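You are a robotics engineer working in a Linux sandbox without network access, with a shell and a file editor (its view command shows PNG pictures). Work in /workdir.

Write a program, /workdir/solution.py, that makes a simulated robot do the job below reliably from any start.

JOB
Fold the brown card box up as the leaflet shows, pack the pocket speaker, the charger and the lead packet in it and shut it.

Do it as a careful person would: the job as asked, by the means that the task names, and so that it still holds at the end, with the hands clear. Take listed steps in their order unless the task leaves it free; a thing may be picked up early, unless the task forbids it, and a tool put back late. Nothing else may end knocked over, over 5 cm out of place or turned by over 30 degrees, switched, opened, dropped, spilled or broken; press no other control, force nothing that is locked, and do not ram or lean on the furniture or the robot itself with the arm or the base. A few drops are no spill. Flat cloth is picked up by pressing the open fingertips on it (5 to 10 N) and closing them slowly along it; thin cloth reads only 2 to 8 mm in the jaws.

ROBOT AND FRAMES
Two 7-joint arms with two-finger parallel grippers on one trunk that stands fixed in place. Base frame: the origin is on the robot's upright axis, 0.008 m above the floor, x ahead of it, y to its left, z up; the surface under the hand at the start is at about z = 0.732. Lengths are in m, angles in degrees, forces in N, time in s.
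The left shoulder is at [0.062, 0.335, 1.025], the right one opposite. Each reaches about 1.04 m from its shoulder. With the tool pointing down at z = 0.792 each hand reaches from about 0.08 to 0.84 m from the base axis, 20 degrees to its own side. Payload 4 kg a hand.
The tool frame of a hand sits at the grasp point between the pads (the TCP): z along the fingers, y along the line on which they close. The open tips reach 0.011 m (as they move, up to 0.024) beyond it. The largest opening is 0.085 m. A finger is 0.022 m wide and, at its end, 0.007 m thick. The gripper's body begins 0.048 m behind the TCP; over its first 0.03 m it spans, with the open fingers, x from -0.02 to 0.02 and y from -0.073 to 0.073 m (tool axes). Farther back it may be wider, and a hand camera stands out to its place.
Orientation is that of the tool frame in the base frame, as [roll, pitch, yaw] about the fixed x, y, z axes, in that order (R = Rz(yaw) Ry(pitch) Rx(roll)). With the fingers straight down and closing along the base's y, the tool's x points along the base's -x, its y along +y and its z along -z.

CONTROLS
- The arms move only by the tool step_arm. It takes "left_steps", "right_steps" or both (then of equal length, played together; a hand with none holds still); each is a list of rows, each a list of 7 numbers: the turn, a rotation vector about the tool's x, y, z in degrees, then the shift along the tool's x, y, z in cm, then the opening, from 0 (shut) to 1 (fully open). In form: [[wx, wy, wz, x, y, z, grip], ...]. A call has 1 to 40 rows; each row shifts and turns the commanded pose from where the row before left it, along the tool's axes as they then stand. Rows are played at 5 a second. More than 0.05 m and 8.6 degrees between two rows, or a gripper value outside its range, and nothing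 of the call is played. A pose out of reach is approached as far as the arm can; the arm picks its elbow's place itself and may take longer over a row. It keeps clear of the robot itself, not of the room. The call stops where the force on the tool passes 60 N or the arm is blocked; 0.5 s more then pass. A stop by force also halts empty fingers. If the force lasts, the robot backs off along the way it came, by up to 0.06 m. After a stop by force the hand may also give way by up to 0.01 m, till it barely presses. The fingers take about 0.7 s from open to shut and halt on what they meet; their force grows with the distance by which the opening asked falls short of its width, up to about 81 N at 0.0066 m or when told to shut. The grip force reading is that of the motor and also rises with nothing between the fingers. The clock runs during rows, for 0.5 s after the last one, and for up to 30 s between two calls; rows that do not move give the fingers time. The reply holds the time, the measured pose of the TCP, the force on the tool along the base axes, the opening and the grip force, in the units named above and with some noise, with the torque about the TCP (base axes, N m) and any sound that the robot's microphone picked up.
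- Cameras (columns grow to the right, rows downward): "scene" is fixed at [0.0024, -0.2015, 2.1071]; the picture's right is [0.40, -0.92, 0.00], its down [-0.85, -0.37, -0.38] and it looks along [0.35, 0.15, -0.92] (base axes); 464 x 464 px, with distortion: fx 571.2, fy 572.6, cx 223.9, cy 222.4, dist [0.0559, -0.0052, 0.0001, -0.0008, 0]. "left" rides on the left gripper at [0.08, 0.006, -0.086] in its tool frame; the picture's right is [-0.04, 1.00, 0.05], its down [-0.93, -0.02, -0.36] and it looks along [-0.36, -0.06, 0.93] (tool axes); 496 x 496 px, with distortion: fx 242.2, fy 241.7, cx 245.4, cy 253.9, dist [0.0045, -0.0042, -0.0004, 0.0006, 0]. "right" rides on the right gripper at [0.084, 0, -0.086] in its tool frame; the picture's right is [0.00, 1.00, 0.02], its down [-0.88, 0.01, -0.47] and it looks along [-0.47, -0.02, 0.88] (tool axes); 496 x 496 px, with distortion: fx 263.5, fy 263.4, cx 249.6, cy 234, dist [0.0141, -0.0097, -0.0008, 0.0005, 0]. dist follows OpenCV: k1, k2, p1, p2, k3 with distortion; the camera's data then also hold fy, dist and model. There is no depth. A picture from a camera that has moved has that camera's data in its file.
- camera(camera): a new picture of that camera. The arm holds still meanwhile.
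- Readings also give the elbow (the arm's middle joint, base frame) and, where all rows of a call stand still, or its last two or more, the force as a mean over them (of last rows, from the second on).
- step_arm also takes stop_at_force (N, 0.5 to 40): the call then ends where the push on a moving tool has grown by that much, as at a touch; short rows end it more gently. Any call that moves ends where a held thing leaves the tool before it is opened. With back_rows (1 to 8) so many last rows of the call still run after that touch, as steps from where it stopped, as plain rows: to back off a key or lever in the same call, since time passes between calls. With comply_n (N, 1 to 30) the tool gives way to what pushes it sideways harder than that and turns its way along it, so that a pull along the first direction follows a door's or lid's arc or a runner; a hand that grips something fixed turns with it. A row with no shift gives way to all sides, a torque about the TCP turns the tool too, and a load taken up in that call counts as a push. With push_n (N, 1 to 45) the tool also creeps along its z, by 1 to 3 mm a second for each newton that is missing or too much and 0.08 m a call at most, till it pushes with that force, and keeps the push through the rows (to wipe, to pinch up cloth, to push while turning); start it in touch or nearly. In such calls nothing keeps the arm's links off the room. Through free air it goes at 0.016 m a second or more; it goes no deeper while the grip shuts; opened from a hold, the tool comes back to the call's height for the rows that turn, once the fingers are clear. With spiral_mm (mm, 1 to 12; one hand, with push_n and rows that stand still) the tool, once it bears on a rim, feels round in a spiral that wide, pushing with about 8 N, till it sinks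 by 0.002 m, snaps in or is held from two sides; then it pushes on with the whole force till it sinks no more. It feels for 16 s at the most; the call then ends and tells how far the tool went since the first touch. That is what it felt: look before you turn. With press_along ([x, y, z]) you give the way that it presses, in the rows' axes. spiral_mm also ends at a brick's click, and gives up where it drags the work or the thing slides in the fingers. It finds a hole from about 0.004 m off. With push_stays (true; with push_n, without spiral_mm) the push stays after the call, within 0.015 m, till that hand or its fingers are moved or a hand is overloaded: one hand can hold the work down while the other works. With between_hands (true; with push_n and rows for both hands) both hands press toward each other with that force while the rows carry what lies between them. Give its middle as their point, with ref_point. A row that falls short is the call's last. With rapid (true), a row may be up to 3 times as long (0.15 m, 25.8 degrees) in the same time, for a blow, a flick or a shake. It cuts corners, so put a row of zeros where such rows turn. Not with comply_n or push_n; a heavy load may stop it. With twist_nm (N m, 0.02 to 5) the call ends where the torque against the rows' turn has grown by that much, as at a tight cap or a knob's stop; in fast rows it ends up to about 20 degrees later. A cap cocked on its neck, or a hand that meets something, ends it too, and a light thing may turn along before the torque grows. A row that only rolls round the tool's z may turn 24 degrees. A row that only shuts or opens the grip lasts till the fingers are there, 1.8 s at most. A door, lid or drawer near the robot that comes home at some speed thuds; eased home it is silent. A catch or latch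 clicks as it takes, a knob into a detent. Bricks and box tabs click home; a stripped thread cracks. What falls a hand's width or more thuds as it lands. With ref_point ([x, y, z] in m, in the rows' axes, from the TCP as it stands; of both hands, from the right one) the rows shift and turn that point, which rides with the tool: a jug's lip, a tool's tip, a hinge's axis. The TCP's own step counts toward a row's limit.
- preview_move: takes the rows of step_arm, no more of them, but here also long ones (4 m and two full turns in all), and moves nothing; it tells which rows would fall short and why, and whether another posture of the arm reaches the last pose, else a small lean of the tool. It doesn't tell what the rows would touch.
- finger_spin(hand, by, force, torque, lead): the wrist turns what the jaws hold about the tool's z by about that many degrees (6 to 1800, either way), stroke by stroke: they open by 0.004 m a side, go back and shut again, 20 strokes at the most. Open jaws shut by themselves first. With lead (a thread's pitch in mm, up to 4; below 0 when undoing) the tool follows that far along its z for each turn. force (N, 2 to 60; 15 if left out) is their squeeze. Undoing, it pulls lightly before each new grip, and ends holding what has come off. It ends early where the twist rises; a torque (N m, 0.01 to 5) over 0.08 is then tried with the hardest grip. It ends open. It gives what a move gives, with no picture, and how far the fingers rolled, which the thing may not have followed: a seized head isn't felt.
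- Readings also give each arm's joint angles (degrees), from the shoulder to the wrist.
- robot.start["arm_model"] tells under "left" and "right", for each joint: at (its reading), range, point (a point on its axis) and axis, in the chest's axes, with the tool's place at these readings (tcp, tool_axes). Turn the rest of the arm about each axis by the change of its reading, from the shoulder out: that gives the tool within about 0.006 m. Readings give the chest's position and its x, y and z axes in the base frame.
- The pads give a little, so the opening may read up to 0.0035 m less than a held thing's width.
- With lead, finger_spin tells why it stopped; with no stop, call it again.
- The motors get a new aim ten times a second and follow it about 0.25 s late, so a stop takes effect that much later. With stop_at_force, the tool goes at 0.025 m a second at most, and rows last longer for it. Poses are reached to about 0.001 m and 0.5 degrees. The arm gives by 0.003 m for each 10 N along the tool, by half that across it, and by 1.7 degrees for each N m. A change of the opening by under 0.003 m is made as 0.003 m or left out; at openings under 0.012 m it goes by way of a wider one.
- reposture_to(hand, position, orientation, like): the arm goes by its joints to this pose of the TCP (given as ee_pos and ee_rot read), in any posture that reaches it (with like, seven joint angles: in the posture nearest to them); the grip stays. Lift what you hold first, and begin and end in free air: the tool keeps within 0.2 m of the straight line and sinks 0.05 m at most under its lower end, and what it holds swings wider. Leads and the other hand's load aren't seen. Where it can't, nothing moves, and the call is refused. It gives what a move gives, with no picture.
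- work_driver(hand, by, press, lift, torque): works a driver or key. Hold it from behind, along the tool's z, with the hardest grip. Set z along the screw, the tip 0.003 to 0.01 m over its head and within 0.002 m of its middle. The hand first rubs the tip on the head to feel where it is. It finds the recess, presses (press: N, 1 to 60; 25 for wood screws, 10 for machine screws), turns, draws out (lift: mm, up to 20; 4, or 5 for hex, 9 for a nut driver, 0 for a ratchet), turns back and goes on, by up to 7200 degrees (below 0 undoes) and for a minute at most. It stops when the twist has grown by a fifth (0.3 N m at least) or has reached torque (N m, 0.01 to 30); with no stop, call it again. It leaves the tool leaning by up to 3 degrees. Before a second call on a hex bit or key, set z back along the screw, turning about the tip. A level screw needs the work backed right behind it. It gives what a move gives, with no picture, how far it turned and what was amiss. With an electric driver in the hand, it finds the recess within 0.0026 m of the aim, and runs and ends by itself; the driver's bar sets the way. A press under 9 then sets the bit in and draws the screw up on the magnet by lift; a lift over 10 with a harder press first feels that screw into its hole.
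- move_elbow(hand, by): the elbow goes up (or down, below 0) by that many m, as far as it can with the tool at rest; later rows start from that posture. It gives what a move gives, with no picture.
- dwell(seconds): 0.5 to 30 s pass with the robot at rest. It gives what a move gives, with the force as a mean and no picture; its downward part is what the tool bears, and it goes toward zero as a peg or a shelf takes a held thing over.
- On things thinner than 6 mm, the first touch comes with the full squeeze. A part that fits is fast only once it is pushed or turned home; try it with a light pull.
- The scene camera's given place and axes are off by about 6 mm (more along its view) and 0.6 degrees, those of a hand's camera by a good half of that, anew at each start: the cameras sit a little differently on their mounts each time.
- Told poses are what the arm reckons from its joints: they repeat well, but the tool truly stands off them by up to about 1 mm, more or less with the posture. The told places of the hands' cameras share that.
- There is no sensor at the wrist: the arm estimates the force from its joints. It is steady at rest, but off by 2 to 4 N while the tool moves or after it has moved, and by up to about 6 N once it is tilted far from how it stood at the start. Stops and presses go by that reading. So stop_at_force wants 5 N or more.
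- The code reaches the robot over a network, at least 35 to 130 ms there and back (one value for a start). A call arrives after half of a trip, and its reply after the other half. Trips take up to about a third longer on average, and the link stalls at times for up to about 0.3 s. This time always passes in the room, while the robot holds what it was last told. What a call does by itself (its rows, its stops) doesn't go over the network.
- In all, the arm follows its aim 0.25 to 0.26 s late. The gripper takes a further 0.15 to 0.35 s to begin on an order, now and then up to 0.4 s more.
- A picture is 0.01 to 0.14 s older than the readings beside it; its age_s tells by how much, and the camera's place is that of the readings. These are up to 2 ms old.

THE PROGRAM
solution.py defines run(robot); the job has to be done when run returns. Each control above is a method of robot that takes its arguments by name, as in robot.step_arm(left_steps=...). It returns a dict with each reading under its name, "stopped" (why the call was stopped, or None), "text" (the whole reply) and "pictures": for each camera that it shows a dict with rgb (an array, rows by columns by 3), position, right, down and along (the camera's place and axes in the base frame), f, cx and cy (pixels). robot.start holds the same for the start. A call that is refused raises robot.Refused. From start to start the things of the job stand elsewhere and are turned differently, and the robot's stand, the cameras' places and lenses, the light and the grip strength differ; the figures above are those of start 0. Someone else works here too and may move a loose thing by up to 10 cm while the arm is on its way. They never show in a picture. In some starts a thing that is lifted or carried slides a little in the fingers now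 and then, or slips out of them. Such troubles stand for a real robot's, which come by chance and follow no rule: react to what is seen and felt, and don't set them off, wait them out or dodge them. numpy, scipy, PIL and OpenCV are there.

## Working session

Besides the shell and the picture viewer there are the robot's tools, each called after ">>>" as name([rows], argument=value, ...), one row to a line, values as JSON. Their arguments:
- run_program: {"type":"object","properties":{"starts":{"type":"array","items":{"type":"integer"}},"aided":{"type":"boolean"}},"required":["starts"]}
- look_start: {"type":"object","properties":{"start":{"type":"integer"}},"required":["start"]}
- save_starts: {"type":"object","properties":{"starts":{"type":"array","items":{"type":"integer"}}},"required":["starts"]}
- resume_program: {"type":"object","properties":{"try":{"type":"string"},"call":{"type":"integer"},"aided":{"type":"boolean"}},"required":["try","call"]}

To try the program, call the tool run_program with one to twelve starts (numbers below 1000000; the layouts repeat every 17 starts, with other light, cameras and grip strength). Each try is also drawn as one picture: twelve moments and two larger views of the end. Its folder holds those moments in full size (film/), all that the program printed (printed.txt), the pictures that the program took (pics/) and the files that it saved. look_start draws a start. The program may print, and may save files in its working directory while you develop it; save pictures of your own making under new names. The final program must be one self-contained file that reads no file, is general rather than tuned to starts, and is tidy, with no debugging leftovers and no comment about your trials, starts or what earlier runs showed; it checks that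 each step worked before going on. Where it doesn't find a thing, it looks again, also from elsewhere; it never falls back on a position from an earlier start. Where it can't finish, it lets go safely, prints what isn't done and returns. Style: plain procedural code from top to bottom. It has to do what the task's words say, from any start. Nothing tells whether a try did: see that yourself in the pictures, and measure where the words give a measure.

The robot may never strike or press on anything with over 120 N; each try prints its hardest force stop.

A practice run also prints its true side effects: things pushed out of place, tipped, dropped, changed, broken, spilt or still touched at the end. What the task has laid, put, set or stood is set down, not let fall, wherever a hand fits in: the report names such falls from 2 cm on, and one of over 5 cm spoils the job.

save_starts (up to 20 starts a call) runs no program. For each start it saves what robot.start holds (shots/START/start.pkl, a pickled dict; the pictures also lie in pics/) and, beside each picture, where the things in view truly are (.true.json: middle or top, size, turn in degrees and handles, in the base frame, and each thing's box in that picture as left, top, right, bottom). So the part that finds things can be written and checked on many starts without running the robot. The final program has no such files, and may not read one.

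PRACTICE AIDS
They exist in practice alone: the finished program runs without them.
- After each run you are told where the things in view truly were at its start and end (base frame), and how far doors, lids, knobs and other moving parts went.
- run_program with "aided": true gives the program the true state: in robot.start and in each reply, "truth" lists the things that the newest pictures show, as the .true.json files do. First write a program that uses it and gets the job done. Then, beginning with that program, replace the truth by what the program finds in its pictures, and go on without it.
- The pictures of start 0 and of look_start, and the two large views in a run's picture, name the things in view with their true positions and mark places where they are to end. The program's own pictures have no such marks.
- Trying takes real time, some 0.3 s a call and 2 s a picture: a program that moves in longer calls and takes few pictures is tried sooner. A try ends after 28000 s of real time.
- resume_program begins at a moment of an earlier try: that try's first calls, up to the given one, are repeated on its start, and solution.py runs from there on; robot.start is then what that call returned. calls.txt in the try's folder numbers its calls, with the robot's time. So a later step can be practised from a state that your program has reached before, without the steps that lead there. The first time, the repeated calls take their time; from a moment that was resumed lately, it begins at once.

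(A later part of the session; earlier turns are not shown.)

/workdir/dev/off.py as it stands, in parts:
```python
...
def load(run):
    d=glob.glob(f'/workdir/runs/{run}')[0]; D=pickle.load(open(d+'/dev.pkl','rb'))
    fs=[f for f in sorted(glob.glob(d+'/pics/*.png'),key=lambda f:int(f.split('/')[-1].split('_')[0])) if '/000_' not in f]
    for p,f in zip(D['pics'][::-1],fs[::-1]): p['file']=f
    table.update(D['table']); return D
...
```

```bash
cd /workdir && cat src/50_survey* src/60_things* dev/wrap.py mk.py lg.sh
```

```text
# ---------------------------------------------------------------- looking round

def look(hands=HANDS):
    return [make_view(ask("camera", camera=hand)["pictures"][hand], hand, tool_pose(hand)) for hand in hands]


def look_from(poses):
    glide({hand: [pose] for hand, pose in poses.items()})
    return look(poses)


def overview(shift=0):
    """Pictures of the whole table: from behind toward the robot, and from the middle to both sides."""
    back = look_from({hand: above((540 - shift, -SIDE[hand] * (170 + shift)), 320, pointing(0, 15, 180), OPEN)
                      for hand in HANDS})
    return back + look_from({hand: above((430 + shift, -SIDE[hand] * (250 + shift)), 320,
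                                         pointing(90 * SIDE[hand], 15, 90 * SIDE[hand]), OPEN) for hand in HANDS})


def over_box(hand, shift=(0, 0), height=CLEAR):
    """Where a hand looks down on the box from its own side."""
    return above(to_base((0, 30, 0))[:2] + shift + vec(0, -110 * SIDE[hand]), height, pointing(-90 * SIDE[hand]), OPEN)


def at_rest(hand):
    return above((400, -400 * SIDE[hand]), 335, pointing(0), OPEN)


def take_posture():
    """Bring both hands to their resting places, elbows up and cameras ahead."""
    raise_hands(335)
    for hand in sorted(HANDS, key=lambda hand: abs(aim[hand][0][1])):
        place, axes, width, _ = at_rest(hand)
        ask("reposture_to", hand=hand, position=(place / 1000).tolist(), like=[-15, -5, 0, 100, 15, 85, -10],
            orientation=Rotation.from_matrix(axes).as_euler("xyz", degrees=True).tolist())
        anchor([hand])


def feel_table():
    """Find the table's height by touching the flat blank with both hands."""
    def press(height, step):
        middle = to_base((0, 10, 0))
        return {hand: [above(middle + vec(0, -75 * SIDE[hand], 0), height, pointing(-90 * SIDE[hand]), 0, step)]
                for hand in HANDS}

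    glide(press(35, 30))
    if not move(press(-25, 3), touch=8):
        raise Trouble("the table is not to be felt")
    box["at"][2] += min(fingertips(hand)[2] for hand in HANDS) - CARD
    move(press(-3, 3))
    box["at"][2] += np.mean([fingertips(hand)[2] for hand in HANDS]) - CARD
    glide(press(60, 30))


def survey():
    """Find the blank, the table's height and edges, the cameras' errors and the things."""
    take_posture()
    for shift in (0, 50, -40):
        views = overview(shift)
        search_box(views, MAP_MIDDLE, 350, range(0, 360, 6))
        if fit_box(views) < 0.2:
            continue
        near = look_from({hand: over_box(hand, height=150) for hand in HANDS})
        search_box(near, box_pose(), 130, box["yaw"] + np.arange(-40, 41, 5))
        feel_table()
        if fit_box(views + near, calibrate=True) > 0.7:
            map_table(views + near)
            things.update(find_things(views + near, MAP_MIDDLE, 600))
            return
    raise Trouble("the flat box is not to be found")


def look_at_box(shift):
    return look_from({hand: over_box(hand, shift, CLEAR + np.linalg.norm(shift)) for hand in HANDS})


def inspect_box():
    """Look at the box from above, measure where and how it lies, and note the things beside it."""
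    raise_hands(CLEAR - 60)
    for shift in ((0, 0), (-50, 0), (0, 70), (0, -70)):
        views = look_at_box(shift)
        if locate_box(views):
            things.update(find_things(views, box["at"], 350))
            return views
    raise Trouble("the box is not to be seen")


def expect(angles, loose=None):
    """Note the angles that creases should now have, and the angles among which to search for them."""
    box["folds"].update(angles)
    for panel in angles:
        box["loose"].pop(panel, None)
        if loose is not None:
            box["loose"][panel] = loose


def check_folds(panels, least):
    inspect_box()
    for panel in panels:
        if box["folds"][panel] < least:
            raise Trouble(f"the {panel} is not folded")


def persist(step, *arguments):
    """Do a step; after a trouble let go and try it again, three times in all."""
    for tries_left in (2, 1, 0):
        try:
            return step(*arguments)
        except Trouble as trouble:
            if not tries_left:
                raise
            print(f"{trouble}; trying again")
            let_go()


# ---------------------------------------------------------------- handling the things

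def seek(name):
    """Look for a thing all over the table, from several places if need be."""
    raise_hands(300)
    for shift in (50, -40, 0, 100):
        found = find_things(overview(shift), MAP_MIDDLE, 600)
        things.update(found)
        if name in found:
            return
    raise Trouble(f"the {name} is not to be found")


def hover_over(name):
    """Bring a hand just over a thing, as its camera shows it from there. Gives the hand."""
    for _ in range(6):
        if name not in things:
            seek(name)
        hand = LEFT if things[name]["at"][1] > box["at"][1] / 2 else RIGHT
        axes = plan_grip(name, hand)
        raise_hands(CLEAR)
        glide({OTHER[hand]: [at_rest(OTHER[hand])]})
        for height in (150, 55):
            before = things[name]
            views = look_from({hand: above(before["at"], height, axes, OPEN)})
            del things[name]
            things.update(find_things(views, before["at"], 170))
            if name not in things or np.linalg.norm(things[name]["at"] - before["at"]) > 20:
                break
            axes = plan_grip(name, hand)
        else:
            return hand
    raise Trouble(f"the {name} can't be made out")


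def pick_up(name):
    """Take a thing by its ends, gently, and lift it a little. Gives the hand."""
    hand = hover_over(name)
    place, axes = things[name]["at"], plan_grip(name, hand)
    width = min(things[name]["length"] + 13, OPEN)
    glide({hand: [above(place, 45, axes, width), above(place, 32, axes, width, 6)]})
    if move({hand: [above(place, GRIP_HEIGHT, axes, width, 5)]}, touch=10):
        raise Trouble(f"the fingers don't get round the {name}")
    width = things[name]["length"] + 6
    while reading[hand + "_grasp_force"] < SQUEEZE[name]:
        width -= 1.3
        if width < things[name]["length"] - 15:
            raise Trouble(f"the {name} is not between the fingers")
        # The jaws make no change under 3 mm, so each small step goes by way of a wider opening.
        move({hand: [above(place, GRIP_HEIGHT, axes, wider) for wider in (min(width + 4.6, OPEN),) * 2 + (width,) * 3]})
    del things[name]
    carry(hand, name, [above(place, 38, axes, width, 12)])
    return hand


def carry(hand, name, path):
    held = opening(hand)
    glide({hand: path}, holding=True)
    if reading[hand + "_grasp_force"] < SQUEEZE[name] / 3 or opening(hand) < held - 4:
        raise Trouble(f"the {name} has slipped out")


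def set_down(hand, name, place, floor):
    """Lower the held thing till it rests at a height over the table, release it and rise."""
    axes, width = aim[hand][1:]
    move({hand: [above(place, GRIP_HEIGHT + floor, axes, width, 5)]}, touch=9)
    height = fingertips(hand)[2]
    if height > GRIP_HEIGHT + floor + 12:
        glide({hand: [above(place, CARRY_HEIGHT, axes, width, 12)]})
        return False
    width = opening(hand) + 8
    glide({hand: [above(place, height, axes, width)] * 4 + [above(place, 100, axes, width, 15)]})
    return True


def park(name, hand, taken):
    """Set the held thing down on a free place of the table."""
    place = plan_parking(aim[hand][0][:2], hand, taken)
    carry(hand, name, [above(place, fingertips(hand)[2], *aim[hand][1:], 25)])
    if not set_down(hand, name, place, 0):
        raise Trouble(f"the {name} can't be set down")
    things.update(find_things(look([hand]), place, 100))


def clear_away(route):
    """Find the things and move aside those that lie where the box and the fingers will come.

    Tells whether there was anything to do.
    """
    for name in THINGS:
        if name not in things:
            seek(name)
            return True
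    taken = np.minimum(swept(BLANK, route) - 8, swept(FINGER_ROOM, route[-1:]))
    in_the_way = [name for name, thing in things.items()
                  if taken[tuple(map_cells(thing["at"]).astype(int))] < thing["length"] / 2 + 12]
    for name in sorted(in_the_way, key=lambda name: -np.linalg.norm(things[name]["at"] - box["at"][:2])):
        park(name, pick_up(name), taken)
    return bool(in_the_way)


def is_packed(name, views):
    """Whether one of the pictures shows a thing at its place in the box."""
    x, y, _ = SLOTS[name]
    points = to_base(np.mgrid[x - 10:x + 11:4, y - 14:y + 15:4, 22:23].reshape(3, 1, -1).T)
    return any(np.mean(pixels(view["card"], project(view, points), 1) > 0.5) < 0.5 for view in views)


def pack(name):
    """Put a thing at its place in the box."""
    if is_packed(name, inspect_box()):
        return
    hand = pick_up(name)
    axes, width = aim[hand][1:]
    x, y, _ = fingertips(hand)
    beside = 180 if x > 130 else -180
    path = [above(to_base((beside, y, 0)), 38, axes, width, 25)] * int(abs(x) < 130 and y > 60)
    path += [above(to_base((beside, 0, 0)), 38, axes, width, 25)] * int(abs(x) > 180 or y > 60)
    path.append(above((path[-1] if path else aim[hand])[0], CARRY_HEIGHT, axes, width, 15))
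    place = to_base((*SLOTS[name][:2], 0))
    camera = wrap(box["yaw"] + SLOTS[name][2], np.clip(azimuth(hand, axes), -30, 30), 180)
    carry(hand, name, path + [above(place, CARRY_HEIGHT, pointing(camera), width, 25)])
    if not set_down(hand, name, place, CARD):
        carry(hand, name, [above(to_base((190 * SIDE[hand], 0, 0)), CARRY_HEIGHT, *aim[hand][1:], 25)])
        park(name, hand, swept(FINGER_ROOM, [box_pose()]))
        raise Trouble(f"the {name} does not go in")
    if not (is_packed(name, inspect_box()) or is_packed(name, look_at_box((-60, 0)))):
        raise Trouble(f"the {name} is not in the box")




# ================= development wrapper
import pickle, copy, base64, sys, time, traceback
np.set_printoptions(suppress=True, linewidth=200, precision=1)
DEV = {"calls": 0, "truth": {}, "pics": [], "states": []}
_ask, _locate, _move, _find, _fit, _persist = ask, locate_box, move, find_things, fit_box, persist
def _short(n): return ''.join(w[0] for w in n.upper().split()) if ' ' in n else n.upper()[:3]
def _state(): return copy.deepcopy(dict(aim=aim, eyes=eyes, box=box, things=things))
def _caller():
    f = sys._getframe(2)
    while f.f_code.co_name in ('glide', 'look', 'look_from', '<listcomp>', 'carry', 'wait'): f = f.f_back
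    return f"{f.f_code.co_name}:{f.f_lineno}"
def ask(control, **kw):
    DEV["calls"] += 1
    r = _ask(control, **kw)
    for t in r.get("truth") or []: DEV["truth"][t["name"].replace("brown card box ", "").replace("lid wing", "wing").replace("lid flap", "flap")] = t
    extra = [l for l in r['text'].split('\n') if not l.startswith(('clock', 'left_', 'right_', 'chest', 'left joints', 'right joints', 'taken', 'head')) and 'as much as was asked' not in l]
    if extra: print('>>', DEV["calls"], extra)
    if control == "camera":
        p = dict(r["pictures"][kw["camera"]]); p.pop("rgb")
        DEV["pics"].append(dict(p, hand=kw["camera"], tool=tool_pose(kw["camera"]) if kw["camera"] in HANDS else None, call=DEV["calls"], tag=_caller(), step=DEV.get("step"), state=_state(), truth=dict(DEV["truth"])))
    return r
def _f(v): return ' '.join(f'{x:.0f}' for x in v)
def _tb():
    b = DEV["truth"].get("brown card box")
    return f"err[{' '.join(f'{x:.1f}' for x in to_box(np.array(b['centre']) * 1000) - (0, 0, 1.5))} {wrap(b['yaw'] - box['yaw']):.1f}] t{b['tilt']}" if b else ''
def _tf(): return ' '.join(f"{_short(n)}{DEV['truth'][n]['now']:.0f}" for n in PANELS if n in DEV['truth'] and abs(DEV['truth'][n].get('now', 0)) > 0.5)
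def move(paths, **kw):
    tag = _caller()
    try: return _move(paths, **kw)
    finally:
        s = f". {DEV['calls']} {reading['clock']:.0f} {tag}"
        for h in paths:
            R = rot('z', -box['yaw'])
            s += f" {h[0].upper()}[{_f(fingertips(h))}] e[{_f(R @ (aim[h][0] - tool_pose(h)[0]))}] F[{_f(R @ np.array(reading[h + '_force']))}] w{opening(h):.1f}/{reading[h + '_grasp_force']:.0f}"
        print(s, '|', _tf(), _tb())
def fit_box(*a, **k):
    DEV["share"] = _fit(*a, **k); DEV.setdefault("shares", []).append(round(float(DEV["share"]), 2)); return DEV["share"]
def locate_box(views):
    DEV["shares"] = []; t = time.process_time(); ok = _locate(views); T = DEV["truth"]
    print(f"LOC {DEV['calls']} {DEV['shares']} {_f(box_pose())} {_tb()}", ' '.join(f"{_short(n)}{box['folds'][n]:.0f}" + (f"/{T[n]['now']:.0f}" if n in T else '') for n in PANELS if n in box['loose'] or n in T and abs(T[n]['now'] - box['folds'][n]) > 11), f"{time.process_time() - t:.1f}s")
    if CHEAT and "brown card box" in T:
        b = T["brown card box"]
        if not ok or np.linalg.norm(to_box(np.array(b['centre']) * 1000)[:2]) > 4: set_box(b['centre'][0] * 1000, b['centre'][1] * 1000, b['yaw']); print('CHEAT pose')
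        for n in box["loose"]:
            if n in T and abs(T[n]['now'] - box['folds'][n]) > 12: box['folds'][n] = T[n]['now']; print('CHEAT', n)
        return True
    return ok
def find_things(*a):
    F = _find(*a); s = f"THG {DEV['calls']}"
    for n, x in F.items():
        T = DEV["truth"].get(n); s += f" | {n[:3]} {_f(x['at'])} {x['width']:.0f}x{x['length']:.0f}"
        if T: s += ' e %.1f %.1f l%.1f a%.0f' % (*(x['at'] - np.array(T['centre'][:2]) * 1000), x['length'] - T['size'][1] * 1000, 0 if x['heading'] is None else wrap(x['heading'] - T['yaw'] - 90, 0, 180))
    print(s); return F
def persist(step, *a):
    DEV["step"] = [j[1:] for j in ALL].index((step, *a))
    print(f"== step {DEV['step']} {step.__name__} {a} call {DEV['calls']} t={reading['clock']:.0f}")
    DEV["states"].append(dict(_state(), step=DEV["step"], call=DEV["calls"]))
    return _persist(step, *a)
_begin, _run, ALL = begin, run, list(JOB)
def begin(robot):
    _begin(robot)
    if RESUME:
        import zlib
        S = pickle.loads(zlib.decompress(base64.b64decode(RESUME))); DEV["calls"] = S["call"]
        for k in ("aim", "eyes", "box", "things", "table"): globals()[k].update(S[k])
        for k in table: table[k] = table[k].astype(float)
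def run(robot):
    JOB[:] = ALL[FIRST:LAST]
    try: _run(robot)
    except Exception: print(traceback.format_exc())
    finally:
        pickle.dump(dict(DEV, table=table), open("dev.pkl", "wb"))
        print("END", DEV['calls'], f"t={reading['clock']:.0f}", _tf(), _tb()); print(' ' * 3000)
import sys,glob,pickle,base64,zlib
# usage: mk.py final | [cheat] [last=N] [from=RUN:STEP] [extra=file]
src=''.join(open(f).read() for f in sorted(glob.glob('/workdir/src/*.py')))
A=dict((a.split('=')+[1])[:2] for a in sys.argv[1:])
if 'final' not in A:
    res,first=None,0
    if 'from' in A:
        r,first=A['from'].split(':'); first=int(first); D=pickle.load(open(glob.glob(f'/workdir/runs/{r}*/dev.pkl')[0],'rb'))
        S=[s for s in D['states'] if s['step']==first][0]; S['table']={k:v.clip(-100,127).astype('int8') for k,v in D['table'].items()}
        res=base64.b64encode(zlib.compress(pickle.dumps(S))).decode(); print('resume at call',S['call'])
    src+=f"\nCHEAT={'cheat' in A}; FIRST={first}; LAST={A.get('last')}; RESUME={res!r}\n"+open('/workdir/dev/wrap.py').read()
    if 'extra' in A: src+=open(A['extra']).read()
open('/workdir/solution.py','w').write(src); compile(src,'s','exec')
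# lg.sh RUN FROMREGEX TOREGEX [width]: compact move log
sed -n "/$2/,/$3/p" /workdir/runs/$1*/printed.txt | grep -vE "THG|look_at_box|raise_hands" | sed -E 's/ (RFE|RBE|LFE|LBE)(8[5-9]|9[0-5])//g; s/^\. //; s/ t0$//; s/-0( |\])/0\1/g; s/_[a-z_]*:/:/' | cut -c1-${4:-190}
```

```bash
cd /workdir && cat src/30_see*; ls; ls runs 2>/dev/null | tail -30
```

```text
# ---------------------------------------------------------------- pictures

def make_view(picture, hand, tool):
    """A hand camera's picture, white-balanced on the grey fingers, with its geometry."""
    view = {"hand": hand, "tool": tool, "size": picture["rgb"].shape[0], "told": np.array(picture["position"]) * 1000,
            "axes": np.array([picture["right"], picture["down"], picture["along"]]),
            "focal": vec(picture["f"], picture.get("fy", picture["f"])), "middle": vec(picture["cx"], picture["cy"]),
            "dist": picture.get("dist", np.zeros(5)), "rgb": picture["rgb"].astype(np.float32)}
    view["fingers"] = finger_mask(view)
    if eyes[hand]["gain"] is None:
        grey = np.median(view["rgb"][ndimage.binary_erosion(view["fingers"], iterations=14)], axis=0) + 1
        eyes[hand]["gain"] = np.clip(grey[1] / grey, 0.75, 1.3).astype(np.float32)
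    view["rgb"] = np.minimum(view["rgb"] * eyes[hand]["gain"], 255 * eyes[hand]["gain"].min())
    red, blue, _ = hues(cv2.GaussianBlur(view["rgb"], (0, 0), 1))
    brown = (red > 0.03) & (red - blue > 0.18) & (red - blue < 0.55 + 3 * red)
    view["card"] = (brown.astype(np.float32) - (red < -0.09)) * ~view["fingers"]
    return view


def hues(rgb):
    """Redness, blueness and brightness, each as a logarithm."""
    logs = np.log(np.maximum(rgb, 0) + 4)
    return logs[..., 0] - logs[..., 1], logs[..., 2] - logs[..., 1], logs[..., 1]


def camera_place(view):
    return view["told"] + eyes[view["hand"]]["error"][:3] @ view["axes"]


def project(view, points):
    """The pixels at which points of the base frame show."""
    axes = Rotation.from_rotvec(eyes[view["hand"]]["error"][3:], degrees=True).as_matrix() @ view["axes"]
    local = (points - camera_place(view)) @ axes.T
    depth = np.maximum(local[..., 2], 5)
    x, y = local[..., 0] / depth, local[..., 1] / depth
    k1, k2, p1, p2 = view["dist"][:4]
    r2 = np.minimum(x * x + y * y, 3)
    radial = 1 + k1 * r2 + k2 * r2 * r2 + 2 * (p1 * y + p2 * x)
    return np.stack([x * radial + p2 * r2, y * radial + p1 * r2], axis=-1) * view["focal"] + view["middle"]


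def pixels(image, places, outside=0.0):
    return cv2.remap(image, places.astype(np.float32), None, cv2.INTER_LINEAR, borderValue=(outside,) * 3)


def outline_mask(view, solids):
    """The pixels that convex solids cover, each given by its corners in the base frame."""
    mask = np.zeros((view["size"], view["size"]), np.uint8)
    for corners in solids:
        hull = cv2.convexHull(np.round(project(view, corners) * 16).astype(np.int32))
        cv2.fillConvexPoly(mask, hull, 1, shift=4)
    return mask > 0


def finger_mask(view):
    """The pixels that the camera's own gripper covers."""
    place, axes, width = view["tool"]
    tip, gap = tip_length(width), width / 2
    parts = [(11, [(gap, tip), (gap + 13, tip - 5), (gap + 14, tip - 47), (gap, tip - 47)]),
             (17, [(gap + 2, tip - 40), (gap + 31, tip - 40), (66 + gap / 4, -63), (60, -80), (7, -80)]),
             (21, [(0, -45), (22, -45), (45, -70), (0, -80)])]
    solids = [np.array([(x, way * y, z) for x in (-half, half) for y, z in profile]) @ axes.T + place
              for half, profile in parts for way in (-1, 1)]
    return ndimage.binary_dilation(outline_mask(view, solids), iterations=8)


def ground(middle, reach, step, height=0.0):
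    """A square grid of points at a height over the table; rows run along x and columns along y."""
    offsets = np.arange(-reach, reach + step / 2, step)
    x, y = np.meshgrid(middle[0] + offsets, middle[1] + offsets, indexing="ij")
    return np.dstack([x, y, np.full_like(x, box["at"][2] + height, float)])


def box_mask(view, folds):
    return outline_mask(view, [to_base(np.vstack([corners + normal * CARD / 2, corners - normal * CARD / 2]))
                               for corners, normal in panel_shapes(folds).values()])


# ---------------------------------------------------------------- finding the box

def search_box(views, middle, reach, yaws):
    """Put the box where its outline matches the card in the pictures best."""
    step, half = 5, 300
    best = (-np.inf, *box["at"][:2], box["yaw"])
    maps = [pixels(view["card"], project(view, ground(middle, reach + half, step))) for view in views]
    for yaw in yaws:
        set_box(*middle[:2], yaw)
        score = 0
        for view, seen in zip(views, maps):
            eye = camera_place(view) - box["at"]
            shape = np.zeros((2 * half // step + 1,) * 2, np.float32)
            for corners, _ in panel_shapes(box["folds"]).values():
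                corners = to_base(corners) - box["at"]
                shadow = eye + (corners - eye) * eye[2] / np.maximum(eye[2] - corners[:, 2:], 20)
                cv2.fillPoly(shape, [np.round((shadow[:, 1::-1] + half) / step * 16).astype(np.int32)], 1, shift=4)
            near = cv2.dilate(shape, np.ones((9, 9)))
            score = score + cv2.matchTemplate(seen, 2 * shape - near, cv2.TM_CCORR)
        row, column = np.unravel_index(score.argmax(), score.shape)
        best = max(best, (score.max(), middle[0] - reach + row * step, middle[1] - reach + column * step, yaw))
    set_box(*best[1:])


def search_fold(views, panel, angles):
    """Set a crease to the angle at which the box covers the card in the pictures best."""
    def score(angle):
        folds = {**box["folds"], panel: angle}
        covered = [view["card"][box_mask(view, folds) & ~view["fingers"]] for view in views]
        return sum(card.sum() - 0.5 * np.sum(card == 0) for card in covered) - abs(angle - box["folds"][panel])

    box["folds"][panel] = float(max(angles, key=score))


def outline_points(view):
    """Points along the box's outline in a picture: their panels, flat places, pixels and outward ways."""
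    panels, points, alongs, outs = [], [], [], []
    for index, (name, (axes, shift)) in enumerate(panel_poses(box["folds"]).items()):
        eye = (to_box(camera_place(view)) - shift) @ axes
        corners = np.array([(x, y, CARD / 2) for x, y in PANELS[name][3]])
        for start, end in zip(corners, np.roll(corners, -1, axis=0)):
            length = np.linalg.norm(end - start)
            along = (end - start) / length
            out = vec(along[1], -along[0], 0)
            face = vec(0, 0, -np.sign((eye - start) @ out * (eye - start)[2]))
            for distance in np.arange(length / 2 % 3, length, 3):
                panels.append(index)
                points.append(start + along * distance + face * CARD / 2)
                alongs.append(along)
                outs.append(out + face)
    panels, points = np.array(panels), np.array(points)
    places, ahead, outside = (project(view, folded(panels, points + step)) for step in (0, alongs, outs))
    ways = (ahead - places)[:, ::-1] * (1, -1)
    ways *= np.sign((ways * (outside - places)).sum(axis=1, keepdims=True))
    ways /= np.linalg.norm(ways, axis=1, keepdims=True) + 1e-9
    covered = (box_mask(view, box["folds"]) | view["fingers"]).astype(np.float32)
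    free = pixels(covered, places[:, None] + ways[:, None] * vec(2.5, 4, 6, 8)[:, None], 1).max(axis=1) < 0.5
    return panels[free], points[free], places[free], ways[free]


def find_edges(view, span):
    """The outline's points, each moved to the nearest edge of card within a span, and which of them have one."""
    panels, points, places, ways = outline_points(view)
    if not len(points):
        return panels, points, places, ways, np.zeros(0, bool)
    offsets = np.arange(-span - 3, span + 3.1, 0.25)
    lines = places[:, None] + ways[:, None] * offsets[:, None]
    card = pixels(view["card"], lines)
    fall = -ndimage.gaussian_filter1d(pixels(view["rgb"], lines)[..., 0], 3, axis=1, order=1)[:, 12:-12]
    fall *= (card[:, :-24] > 0.5) & (card[:, 24:] < -0.5)
    places = places + ways * offsets[12 + fall.argmax(axis=1), None]
    return panels, points, places, ways, fall.max(axis=1) > 0.3


def fit_box(views, loose=(), calibrate=False):
    """Fit the box's pose, its loose creases and, if asked, the cameras' mounting errors to the pictures.

    Gives the share of the outline that then lies on an edge.
    """
    def misses(values):
        set_box(*values[:3])
        box["folds"].update(zip(loose, values[3:]))
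        for hand, error in zip(HANDS, values[3 + len(loose):].reshape(-1, 6)):
            eyes[hand]["error"] = error
        return np.concatenate([((project(view, folded(panels, points)) - places) * ways).sum(axis=1)[found]
                               for view, (panels, points, places, ways, found) in zip(views, edges)])

    start = vec(*box_pose(), *[box["folds"][panel] for panel in loose], *np.zeros(12 * calibrate))
    weights = vec(0.05, 0.05, 0.1, *[0.15] * len(loose), *[0.6, 0.6, 0.6, 5, 5, 5] * 2 * calibrate)
    values = start
    for span in (14, 8, 4, 2.5):
        edges = [find_edges(view, span) for view in views]
        values = least_squares(lambda trial: np.append(misses(trial), (trial - start) * weights), values,
                               loss="cauchy", f_scale=span / 3, max_nfev=12).x
        close = np.abs(misses(values)) < 1.5
    return close.sum() / max(60, sum(len(edge[0]) for edge in edges))


def locate_box(views):
    """Measure the box's pose and its loose creases, searching around where it was. Tells whether it was found."""
    pose, folds = box_pose(), dict(box["folds"])
    results = []
    for reach, turn in ((0, 0), (130, 40), (250, 180)):
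        if reach:
            search_box(views, pose, reach, pose[2] + np.arange(-turn, turn + 1, 5))
        for panel, angles in box["loose"].items():
            search_fold(views, panel, angles)
        results.append((fit_box(views, list(box["loose"])), box_pose(), box["folds"]))
        set_box(*pose)
        box["folds"] = dict(folds)
        if results[-1][0] > 0.75:
            break
    share, pose, folds = max(results, key=lambda result: result[0])
    if share > 0.45:
        set_box(*pose)
        box["folds"] = folds
    return share > 0.45


dev
ed.py
geo.py
last.sh
lg.sh
log.sh
mk.py
mont.py
pics
runs
shots
solution.py
src
start0
tmp
vis.py
039_start20
039_start21
039_start22
039_start23
039_start24
039_start25
039_start26
039_start27
039_start28
040_start1
040_start5
040_start8
041_start10
041_start14
041_start5
042_start1
042_start5
042_start7
042_start8
043_start10
043_start11
043_start14
043_start7
043_start8
044_start8
045_start11
045_start14
045_start7
045_start8
046_start8
```

```bash
cd /workdir && ./lg.sh 045_start14 "step 6" END 200 | head -90
```

```text
== step 6 fold_front_wall () call 157 t=296
LOC 160 [0.9] 472 -10 273 err[0.9 0.5 0.7 0.1] t0 RS78/74 LS75/74 0.2s
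161 302 fold:1179 L[-92 13 20] e[0 0 0] F[0 1 2] w36.4/0 R[60 -110 150] e[0 0 0] F[0 1 1] w85.0/0 | RS74 LS74 err[0.9 0.5 0.7 0.1]
162 304 fold:1180 L[-87 13 20] e[0 -1 -1] F[1 1 2] w2.9/92 | RS74 LS90 err[-0.1 0.5 0.7 0.1]
164 307 raise:1117 R[0 -121 14] e[0 1 0] F[0 1 2] w85.0/0 | RS74 LS90 err[-0.1 0.5 0.7 0.1]
165 312 raise:1119 R[1 -68 41] e[-1 5 -5] F[5 -8 13] w85.0/2 | FW1 WT14 IW54 RS74 LS90 err[-2.4 12.6 1.7 2.1] t1
166 315 raise:1121 R[1 -99 43] e[-1 -2 -16] F[10 -6 33] w0.0/88 | WT2 IW84 RS74 LS90 err[-2.4 12.6 2.7 2.1] t1
the right hand does not hold the inner wall; trying again
>> 168 ['stopped in row 11 (right hand): the held thing left the tool; the commanded pose is now the measured one']
169 321 let:334 L[-90 36 81] e[0 0 -1] F[-3 -3 2] w22.7/0 R[0 -99 104] e[0 0 0] F[2 0 0] w0.0/78 | WT6 IW44 RS74 LS80 err[-2.3 15.6 0.7 2.1]
LOC 173 [0.94] 487 -6 274 err[0.6 0.9 0.7 0.8] t0 IW51/44 RS77/74 LS81/80 0.3s
174 329 fold:1179 L[-92 12 20] e[0 0 0] F[0 2 1] w36.0/0 R[60 -110 150] e[0 0 0] F[1 1 0] w85.0/0 | WT6 IW44 RS74 LS80 err[0.6 0.9 0.7 0.8]
175 332 fold:1180 L[-87 12 20] e[0 0 0] F[0 0 3] w2.9/92 | WT6 IW44 RS74 LS90 err[-0.5 -0.1 0.7 -0.2]
177 334 raise:1117 R[0 -121 13] e[0 0 0] F[0 0 1] w85.0/0 | WT6 IW44 RS74 LS90 err[-0.5 -0.1 0.7 -0.2]
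178 339 raise:1119 R[0 -64 36] e[0 1 0] F[0 -2 0] w85.0/1 | FW11 WT12 IW66 RS74 LS90 err[-0.3 1.9 1.7 0.8]
179 343 raise:1121 R[0 -104 27] e[1 3 0] F[1 -4 3] w2.9/91 | FW1 WT13 IW78 RS74 LS90 err[-1.2 4.0 0.7 0.8] t1
181 347 raise:1124 R[-1 -52 78] e[1 0 -5] F[3 -5 10] w2.9/92 | FW90 WT2 IW-1 RS74 LS90 err[-1.1 5.0 0.7 0.8] t1
183 354 raise:1127 R[0 -85 111] e[0 0 -1] F[0 0 0] w48.2/0 | FW50 WT6 IW22 RS74 LS90 err[-0.5 -0.1 0.7 -0.2]
184 358 roll:1144 R[72 -120 45] e[0 -1 -1] F[1 0 1] w85.0/0 | FW50 WT6 IW22 RS74 LS90 err[-0.5 -0.1 0.7 -0.2]
185 363 roll:1146 R[44 -11 38] e[0 0 -3] F[5 -4 6] w85.0/2 | FW91 WT20 IW80 RS92 LS90 err[-1.3 3.0 0.7 0.8]
186 366 roll:1148 R[35 -63 33] e[1 -3 -2] F[2 3 4] w85.0/1 | FW87 WT16 IW92 RS81 LS90 err[-0.6 -1.1 0.7 -0.2]
187 370 fold:1154 R[36 -41 37] e[0 -1 -1] F[1 0 2] w36.0/2 | FW87 WT15 IW99 RS82 LS90 err[-0.5 -0.1 0.7 -0.2]
188 373 fold:1155 R[35 -48 26] e[1 -5 -11] F[3 -1 20] w18.7/80 | FW90 WT33 IW120 RS85 LS90 err[-0.4 0.9 0.7 -0.2]
190 377 fold:1189 L[-87 12 75] e[0 0 0] F[-1 2 1] w29.9/0 | FW91 WT58 IW122 RS88 LS90 err[-0.4 0.9 0.7 0.8]
191 380 lock:1164 L[-60 -53 59] e[1 0 0] F[-2 -1 0] w0.0/78 | FW91 WT58 IW121 RS88 LS90 err[-1.3 2.0 0.7 0.8]
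192 383 lock:1166 L[-59 -52 54] e[0 -1 -8] F[-2 0 16] w0.0/78 R[36 -51 16] e[0 -2 -1] F[1 2 -1] w13.0/1 | FW90 WT68 IW106 RS88 LS88 err[-0.5 -0.1 0.7 -0.2]
193 385 lock:1167 R[36 -52 16] e[0 -1 -1] F[1 -2 1] w9.4/41 | FW90 WT70 IW110 RS88 LS88 err[-0.4 0.9 0.7 0.8]
194 388 lock:1166 L[-59 -51 53] e[0 -2 -10] F[-4 -4 25] w0.0/88 R[36 -52 16] e[0 -2 -1] F[0 2 -1] w11.9/2 | FW91 WT69 IW106 RS88 LS88 err[-0.4 0.9 0.7 -0.2]
195 390 lock:1167 R[36 -52 16] e[0 -1 -1] F[2 0 1] w9.4/56 | FW90 WT72 IW108 RS88 LS88 err[-0.4 0.9 0.7 0.8]
196 393 lock:1166 L[-60 -52 53] e[0 -1 -13] F[-5 -6 28] w0.0/88 R[36 -51 16] e[0 -2 -1] F[1 1 1] w12.2/1 | FW91 WT69 IW105 RS88 LS88 err[-0.4 0.9 0.7 -0.2]
197 395 lock:1167 R[36 -52 16] e[0 -1 -1] F[2 -1 1] w9.4/52 | FW90 WT72 IW108 RS88 LS88 err[-0.4 0.9 0.7 0.8]
198 398 lock:1166 L[-60 -52 53] e[0 -1 -16] F[-6 -5 37] w0.0/88 R[36 -52 16] e[0 -2 -1] F[1 2 -2] w12.2/1 | FW91 WT69 IW105 RS88 LS88 err[-0.4 0.9 0.7 -0.2]
199 400 lock:1167 R[36 -53 16] e[0 -1 -1] F[0 -2 -1] w9.4/50 | FW90 WT72 IW108 RS88 LS88 err[-0.4 0.9 0.7 0.8]
the inner wall's tabs have not clicked; trying again
200 404 let:334 L[-81 -52 109] e[1 0 0] F[1 0 1] w0.0/77 R[36 -51 78] e[0 -1 -1] F[1 0 1] w29.9/0 | FW90 WT70 IW108 RS88 LS88 err[-1.3 2.0 0.7 0.8]
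LOC 204 [0.93] 489 -4 275 err[0.6 0.1 0.7 0.1] t0 FW90/90 WT45/70 IW135/108 RS92/88 LS90/88 0.2s
CHEAT inner wall
205 410 fold:1179 L[-92 12 19] e[0 0 1] F[1 1 2] w35.6/0 R[60 -109 150] e[0 -1 0] F[1 1 1] w85.0/0 | FW90 WT70 IW108 RS88 LS88 err[0.6 0.1 0.7 0.1]
206 412 fold:1180 L[-86 12 20] e[0 0 0] F[-1 0 2] w2.9/92 | FW90 WT70 IW109 RS88 LS90 err[0.6 0.1 0.7 0.1]
208 415 fold:1187 R[36 -64 41] e[0 -1 1] F[0 0 1] w85.0/0 | FW52 WT40 IW70 RS80 LS90 err[-0.4 0.2 0.7 0.1]
209 419 fold:1154 R[36 -44 38] e[0 1 -1] F[2 -3 1] w46.8/91 | FW72 WT-1 IW101 RS80 LS90 err[-0.1 3.2 0.7 0.1]
210 421 fold:1155 R[36 -50 31] e[0 -3 -13] F[5 -5 25] w46.8/90 | FW67 WT16 IW103 RS88 LS90 err[-0.1 3.2 0.7 0.1]
Stopped, as the right hand does not hold the front wall. Not done: folding and locking the front wall, folding the back wall, the wings and the flap, packing the pocket speaker, packing the charger, p
212 426 let:334 L[-87 28 79] e[0 0 -1] F[0 -1 1] w23.0/0 R[36 -49 96] e[0 -1 -1] F[1 0 0] w67.0/0 | FW52 WT18 IW70 RS80 LS80 err[0.0 5.2 0.7 1.1]
END 213 t=427 FW52 WT18 IW70 RS80 LS80 err[0.0 5.2 0.7 1.1]
```

```bash
cd /workdir && ./lg.sh 045_start11 "step 10" "step 11" 150 | cut -d'|' -f1 | head -90
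```

```text
== step 10 pack ('lead packet',) call 273 t=572
LOC 276 [0.92] 455 214 265 err[-0.3 -1.4 0.1 0.2] t0 BW28/28 FLA72/68 RW90/90 LW90/89 0.3s
277 578 hover:874 L[-181 -72 336] e[0 0 -1] F[0 -1 0] w85.0/0 
278 581 hover:877 R[307 144 149] e[0 0 1] F[-2 1 1] w85.0/0 
280 582 hover:877 R[304 145 55] e[1 0 0] F[0 0 0] w85.0/0 
282 584 pick:893 R[304 146 32] e[0 0 1] F[0 -1 2] w71.3/0 
283 585 pick:894 R[305 146 7] e[0 0 0] F[-1 0 0] w71.3/0 
284 587 pick:902 R[304 146 7] e[0 -1 0] F[-1 -1 -1] w62.5/0 
285 589 pick:902 R[305 146 7] e[0 -1 0] F[-1 1 -1] w60.5/0 
286 590 pick:902 R[304 146 8] e[0 0 0] F[0 -1 -1] w59.6/0 
287 592 pick:902 R[304 146 7] e[0 0 0] F[0 0 0] w58.3/0 
288 594 pick:902 R[304 146 7] e[0 0 0] F[0 1 1] w57.6/0 
289 595 pick:902 R[304 146 7] e[0 0 0] F[0 1 1] w56.9/6 
>> 290 ['stopped in row 3 (right hand): the held thing left the tool; the commanded pose is now the measured one']
290 596 pick:904 R[304 145 38] e[0 0 0] F[-2 -1 -2] w55.6/0 
the arm stopped: stopped in row 3 (right hand): the held thing left the tool; the commanded pose is now the measured one; trying again
291 600 let:334 L[-181 -72 396] e[0 0 -1] F[0 -1 -2] w85.0/0 R[305 145 103] e[0 0 0] F[-1 0 -1] w75.6/0 
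LOC 295 [0.92] 455 214 265 err[-0.2 -1.4 0.1 0.2] t0 BW28/28 FLA71/68 RW90/90 LW91/89 0.3s
297 609 overview:751 L[-10 33 320] e[0 1 0] F[-2 1 0] w85.0/0 R[429 73 319] e[-1 0 1] F[-2 1 0] w85.0/0 
300 612 overview:753 L[-88 17 320] e[0 0 0] F[0 0 1] w85.0/0 R[510 72 320] e[0 0 0] F[0 0 1] w85.0/0 
303 616 hover:874 L[-181 -72 335] e[0 0 0] F[1 1 -1] w85.0/0 
304 619 hover:877 R[304 145 150] e[0 -1 0] F[-2 0 2] w85.0/0 
306 620 hover:877 R[303 144 55] e[0 0 0] F[0 1 0] w85.0/0 
308 622 pick:893 R[302 146 32] e[0 0 0] F[-1 0 1] w70.4/0 
309 624 pick:894 R[302 146 7] e[1 -1 0] F[0 0 2] w70.4/0 
310 625 pick:902 R[302 146 7] e[1 0 0] F[-2 0 0] w61.6/0 
311 627 pick:902 R[302 146 7] e[0 0 0] F[0 0 0] w60.8/0 
312 628 pick:902 R[302 146 7] e[0 0 0] F[0 0 0] w59.2/0 
313 630 pick:902 R[302 146 8] e[0 0 -1] F[0 0 0] w58.0/0 
314 632 pick:902 R[302 146 7] e[0 0 0] F[-1 0 -1] w57.2/1 
315 633 pick:902 R[302 146 7] e[1 0 -1] F[0 0 -1] w53.3/50 
>> 316 ['heard: crack', 'stopped in row 3 (right hand): the held thing left the tool; the commanded pose is now the measured one']
316 634 pick:904 R[302 146 34] e[0 0 0] F[-1 -1 0] w55.3/0 
the arm stopped: stopped in row 3 (right hand): the held thing left the tool; the commanded pose is now the measured one; trying again
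317 637 let:334 L[-180 -73 395] e[0 0 0] F[0 0 -2] w85.0/0 R[302 146 99] e[0 0 0] F[-1 -1 0] w75.2/0 
LOC 321 [0.93] 455 214 265 err[-0.2 -1.5 0.1 0.2] t0 BW28/28 FLA71/68 RW91/90 LW90/89 0.3s
323 647 overview:751 L[-9 34 320] e[0 0 0] F[-1 -2 1] w85.0/0 R[429 72 320] e[0 1 0] F[-1 0 1] w85.0/0 
326 651 overview:753 L[-88 18 320] e[0 -1 0] F[1 0 0] w85.0/0 R[509 71 320] e[0 0 0] F[-2 0 0] w85.0/0 
329 654 hover:874 L[-181 -73 336] e[0 1 -1] F[0 -1 -1] w85.0/0 
330 657 hover:877 R[304 144 150] e[0 -1 0] F[0 0 1] w85.0/0 
332 658 hover:877 R[301 142 54] e[1 0 1] F[-1 0 1] w85.0/0 
334 660 pick:893 R[301 144 32] e[1 0 0] F[-1 1 2] w64.4/0 
335 662 pick:894 R[302 144 7] e[0 0 0] F[-1 2 1] w64.4/0 
336 663 pick:902 R[301 143 7] e[0 0 0] F[-2 2 1] w55.6/0 
337 665 pick:902 R[301 143 8] e[0 0 -1] F[-1 0 0] w54.7/0 
338 666 pick:902 R[301 143 7] e[0 0 0] F[-1 0 0] w53.6/0 
339 668 pick:902 R[301 143 7] e[0 0 0] F[-1 0 0] w51.7/0 
340 670 pick:902 R[301 143 7] e[0 0 0] F[-1 0 0] w51.1/2 
341 673 pick:902 R[301 143 8] e[0 0 0] F[-1 0 -2] w50.8/9 
342 674 pick:904 R[302 144 39] e[-1 0 -1] F[-1 1 0] w50.8/9 
343 679 pack:974 R[10 6 67] e[0 0 1] F[0 0 -1] w50.8/9 
344 682 set:918 R[10 6 10] e[0 0 0] F[-2 -1 2] w50.8/9 
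345 685 set:924 R[10 5 100] e[0 1 0] F[-2 1 -1] w59.2/0 
LOC 349 [0.93] 455 214 265 err[-0.1 -1.4 0.1 0.2] t0 BW28/28 FLA71/68 RW90/90 LW91/89 0.3s
== step 11 shut_box () call 349 t=691
```

```bash
cd /workdir && for r in runs/04[0-5]* runs/03[0-8]*; do if grep -q "lead packet',)" $r/printed.txt 2>/dev/null; then echo $r; sed -n "/lead packet',)/,/step 11/p" $r/printed.txt | grep -E "pick_up|pack:|set_down|>>" | sed -E 's/^\. ([0-9]+) [0-9]+ ([a-z]+)[a-z_]*:[0-9]+ [LR]\[[^]]*\] e\[[^]]*\] F\[[^]]*\] (w[0-9.\/]+).*/\3/' | cut -c1-40 | tr '\n' ' '; echo; fi; done; python3 - <<'E'
import json,glob
for s in (0,8,11,1):
    f=glob.glob(f'/workdir/shots/{s}/pics/*scene*.true.json') or glob.glob(f'/workdir/shots/{s}/*scene*.true.json')
    if f:
        T=json.load(open(f[0])); T=T if isinstance(T,list) else T.get('things',T)
        for t in T:
            if t['name'] in('lead packet','charger','pocket speaker'): print(s,t)
E
```

```text
runs/040_start1
w76.2/0 w76.2/0 w61.1/19 w61.1/19 w61.1/19 w61.1/20 w61.1/20 w61.1/20 w69.1/0 w76.2/0 w76.2/0 w60.5/17 w60.5/17 w60.5/17 w60.5/16 w60.5/17 w60.5/17 w68.5/0 w75.2/0 w75.2/0 w60.2/19 w60.2/19 w60.2/19 w60.2/19 w60.2/19 w60.2/19 w68.5/0 
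runs/042_start1
w77.1/0 w77.1/0 w68.8/0 w67.5/0 w65.6/0 w64.6/0 w63.7/2 w63.4/6 w63.4/6 w63.4/6 w63.4/6 w71.7/0 
runs/042_start5
w73.2/0 w73.2/0 w64.7/0 w63.2/0 w62.4/0 w60.8/0 w59.5/0 w58.4/0 w57.6/1 >> 282 ['stopped in row 5 (right hand):  w57.2/7 w57.2/6 w57.2/7 w57.2/6 w65.7/0 
runs/043_start10
w74.1/0 w74.1/0 w65.9/0 w64.0/0 w62.8/0 w61.6/0 w60.8/0 w59.7/5 w59.7/5 w59.7/5 w59.7/5 w67.9/0 
runs/045_start11
w71.3/0 w71.3/0 w62.5/0 w60.5/0 w59.6/0 w58.3/0 w57.6/0 w56.9/6 >> 290 ['stopped in row 3 (right hand):  w55.6/0 w70.4/0 w70.4/0 w61.6/0 w60.8/0 w59.2/0 w58.0/0 w57.2/1 w53.3/50 >> 316 ['heard: crack', 'stopped in row  w55.3/0 w64.4/0 w64.4/0 w55.6/0 w54.7/0 w53.6/0 w51.7/0 w51.1/2 w50.8/9 w50.8/9 w50.8/9 w50.8/9 w59.2/0 
0 {'name': 'pocket speaker', 'centre': [0.613, 0.419, 0.742], 'size': [0.058, 0.058, 0.02], 'yaw': 80.0, 'tilt': 0, 'foot_top_z': [0.732, 0.752], 'box': [93, 136, 115, 157]}
0 {'name': 'charger', 'centre': [0.446, 0.357, 0.743], 'size': [0.032, 0.044, 0.021], 'yaw': 79.0, 'tilt': 0, 'foot_top_z': [0.732, 0.753], 'box': [85, 196, 106, 216]}
0 {'name': 'lead packet', 'centre': [0.393, -0.126, 0.741], 'size': [0.033, 0.058, 0.017], 'yaw': 163.0, 'tilt': 0, 'foot_top_z': [0.732, 0.749], 'box': [252, 282, 272, 308]}
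8 {'name': 'pocket speaker', 'centre': [0.669, -0.266, 0.757], 'size': [0.058, 0.058, 0.021], 'yaw': 41.0, 'tilt': 0, 'foot_top_z': [0.746, 0.767], 'box': [256, 316, 286, 343]}
8 {'name': 'charger', 'centre': [0.6, 0.292, 0.755], 'size': [0.032, 0.044, 0.019], 'yaw': -102.0, 'tilt': 0, 'foot_top_z': [0.746, 0.765], 'box': [86, 212, 97, 217]}
8 {'name': 'lead packet', 'centre': [0.738, 0.21, 0.754], 'size': [0.036, 0.063, 0.017], 'yaw': -112.0, 'tilt': 0, 'foot_top_z': [0.746, 0.763], 'box': [146, 192, 173, 211]}
11 {'name': 'pocket speaker', 'centre': [0.32, 0.449, 0.741], 'size': [0.054, 0.054, 0.019], 'yaw': 99.0, 'tilt': 0, 'foot_top_z': [0.731, 0.75], 'box': [33, 344, 66, 376]}
11 {'name': 'charger', 'centre': [0.416, 0.492, 0.742], 'size': [0.033, 0.045, 0.021], 'yaw': 25.0, 'tilt': 0, 'foot_top_z': [0.731, 0.753], 'box': [5, 298, 37, 326]}
11 {'name': 'lead packet', 'centre': [0.571, -0.105, 0.741], 'size': [0.032, 0.057, 0.019], 'yaw': 8.0, 'tilt': 0, 'foot_top_z': [0.731, 0.751], 'box': [314, 177, 334, 193]}
1 {'name': 'pocket speaker', 'centre': [0.687, 0.281, 0.759], 'size': [0.051, 0.051, 0.02], 'yaw': -144.0, 'tilt': 0, 'foot_top_z': [0.749, 0.769], 'box': [180, 194, 192, 207]}
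1 {'name': 'charger', 'centre': [0.509, -0.279, 0.759], 'size': [0.034, 0.045, 0.021], 'yaw': -149.0, 'tilt': 0, 'foot_top_z': [0.749, 0.77], 'box': [219, 317, 244, 340]}
1 {'name': 'lead packet', 'centre': [0.613, 0.22, 0.759], 'size': [0.036, 0.064, 0.019], 'yaw': 75.0, 'tilt': 0, 'foot_top_z': [0.749, 0.768], 'box': [164, 208, 187, 222]}
```

```bash
cd /workdir && grep -l -E "crack" runs/*/printed.txt; for r in runs/040_start8 runs/042_start8; do echo $r; grep -E "pick_up|park|set_down|>>" $r/printed.txt | sed -E 's/^\. ([0-9]+) [0-9]+ ([a-z]+)[a-z_]*:[0-9]+ [LR]\[[^]]*\] e\[[^]]*\] F\[[^]]*\] (w[0-9.\/]+).*/\3/' | cut -c1-40 | tr '\n' ' '; echo; done; ls runs/045_start11; sed -n 283,292p runs/045_start11/calls.txt | cut -c1-400; sed -n 313,317p runs/045_start11/calls.txt | cut -c1-400
```

```text
runs/040_start8/printed.txt
runs/045_start11/printed.txt
runs/040_start8
w75.3/0 w75.3/0 >> 31 ['heard: crack'] w50.8/19 w50.8/19 w50.8/18 w58.9/0 >> 43 ['left hand out of reach, approach >> 44 ['right hand out of reach, approac >> 45 ['left hand out of reach, approach >> 46 ['left hand out of reach, approach 
runs/042_start8
w75.3/0 w75.3/0 w67.3/0 w65.7/0 w64.5/0 w63.5/0 w62.3/3 w62.0/5 w62.0/6 w62.0/6 w62.0/6 w70.4/0 
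calls.txt
dev.pkl
film
film.png
pics
printed.txt
solution.py
283 585.4 s step_arm
284 587.0 s step_arm
285 588.6 s step_arm
286 590.2 s step_arm
287 591.9 s step_arm
288 593.5 s step_arm
289 595.1 s step_arm
290 596.5 s step_arm
291 599.7 s step_arm
292 601.0 s step_arm
313 630.2 s step_arm
314 631.8 s step_arm
315 633.4 s step_arm
316 634.4 s step_arm
317 637.4 s step_arm
```

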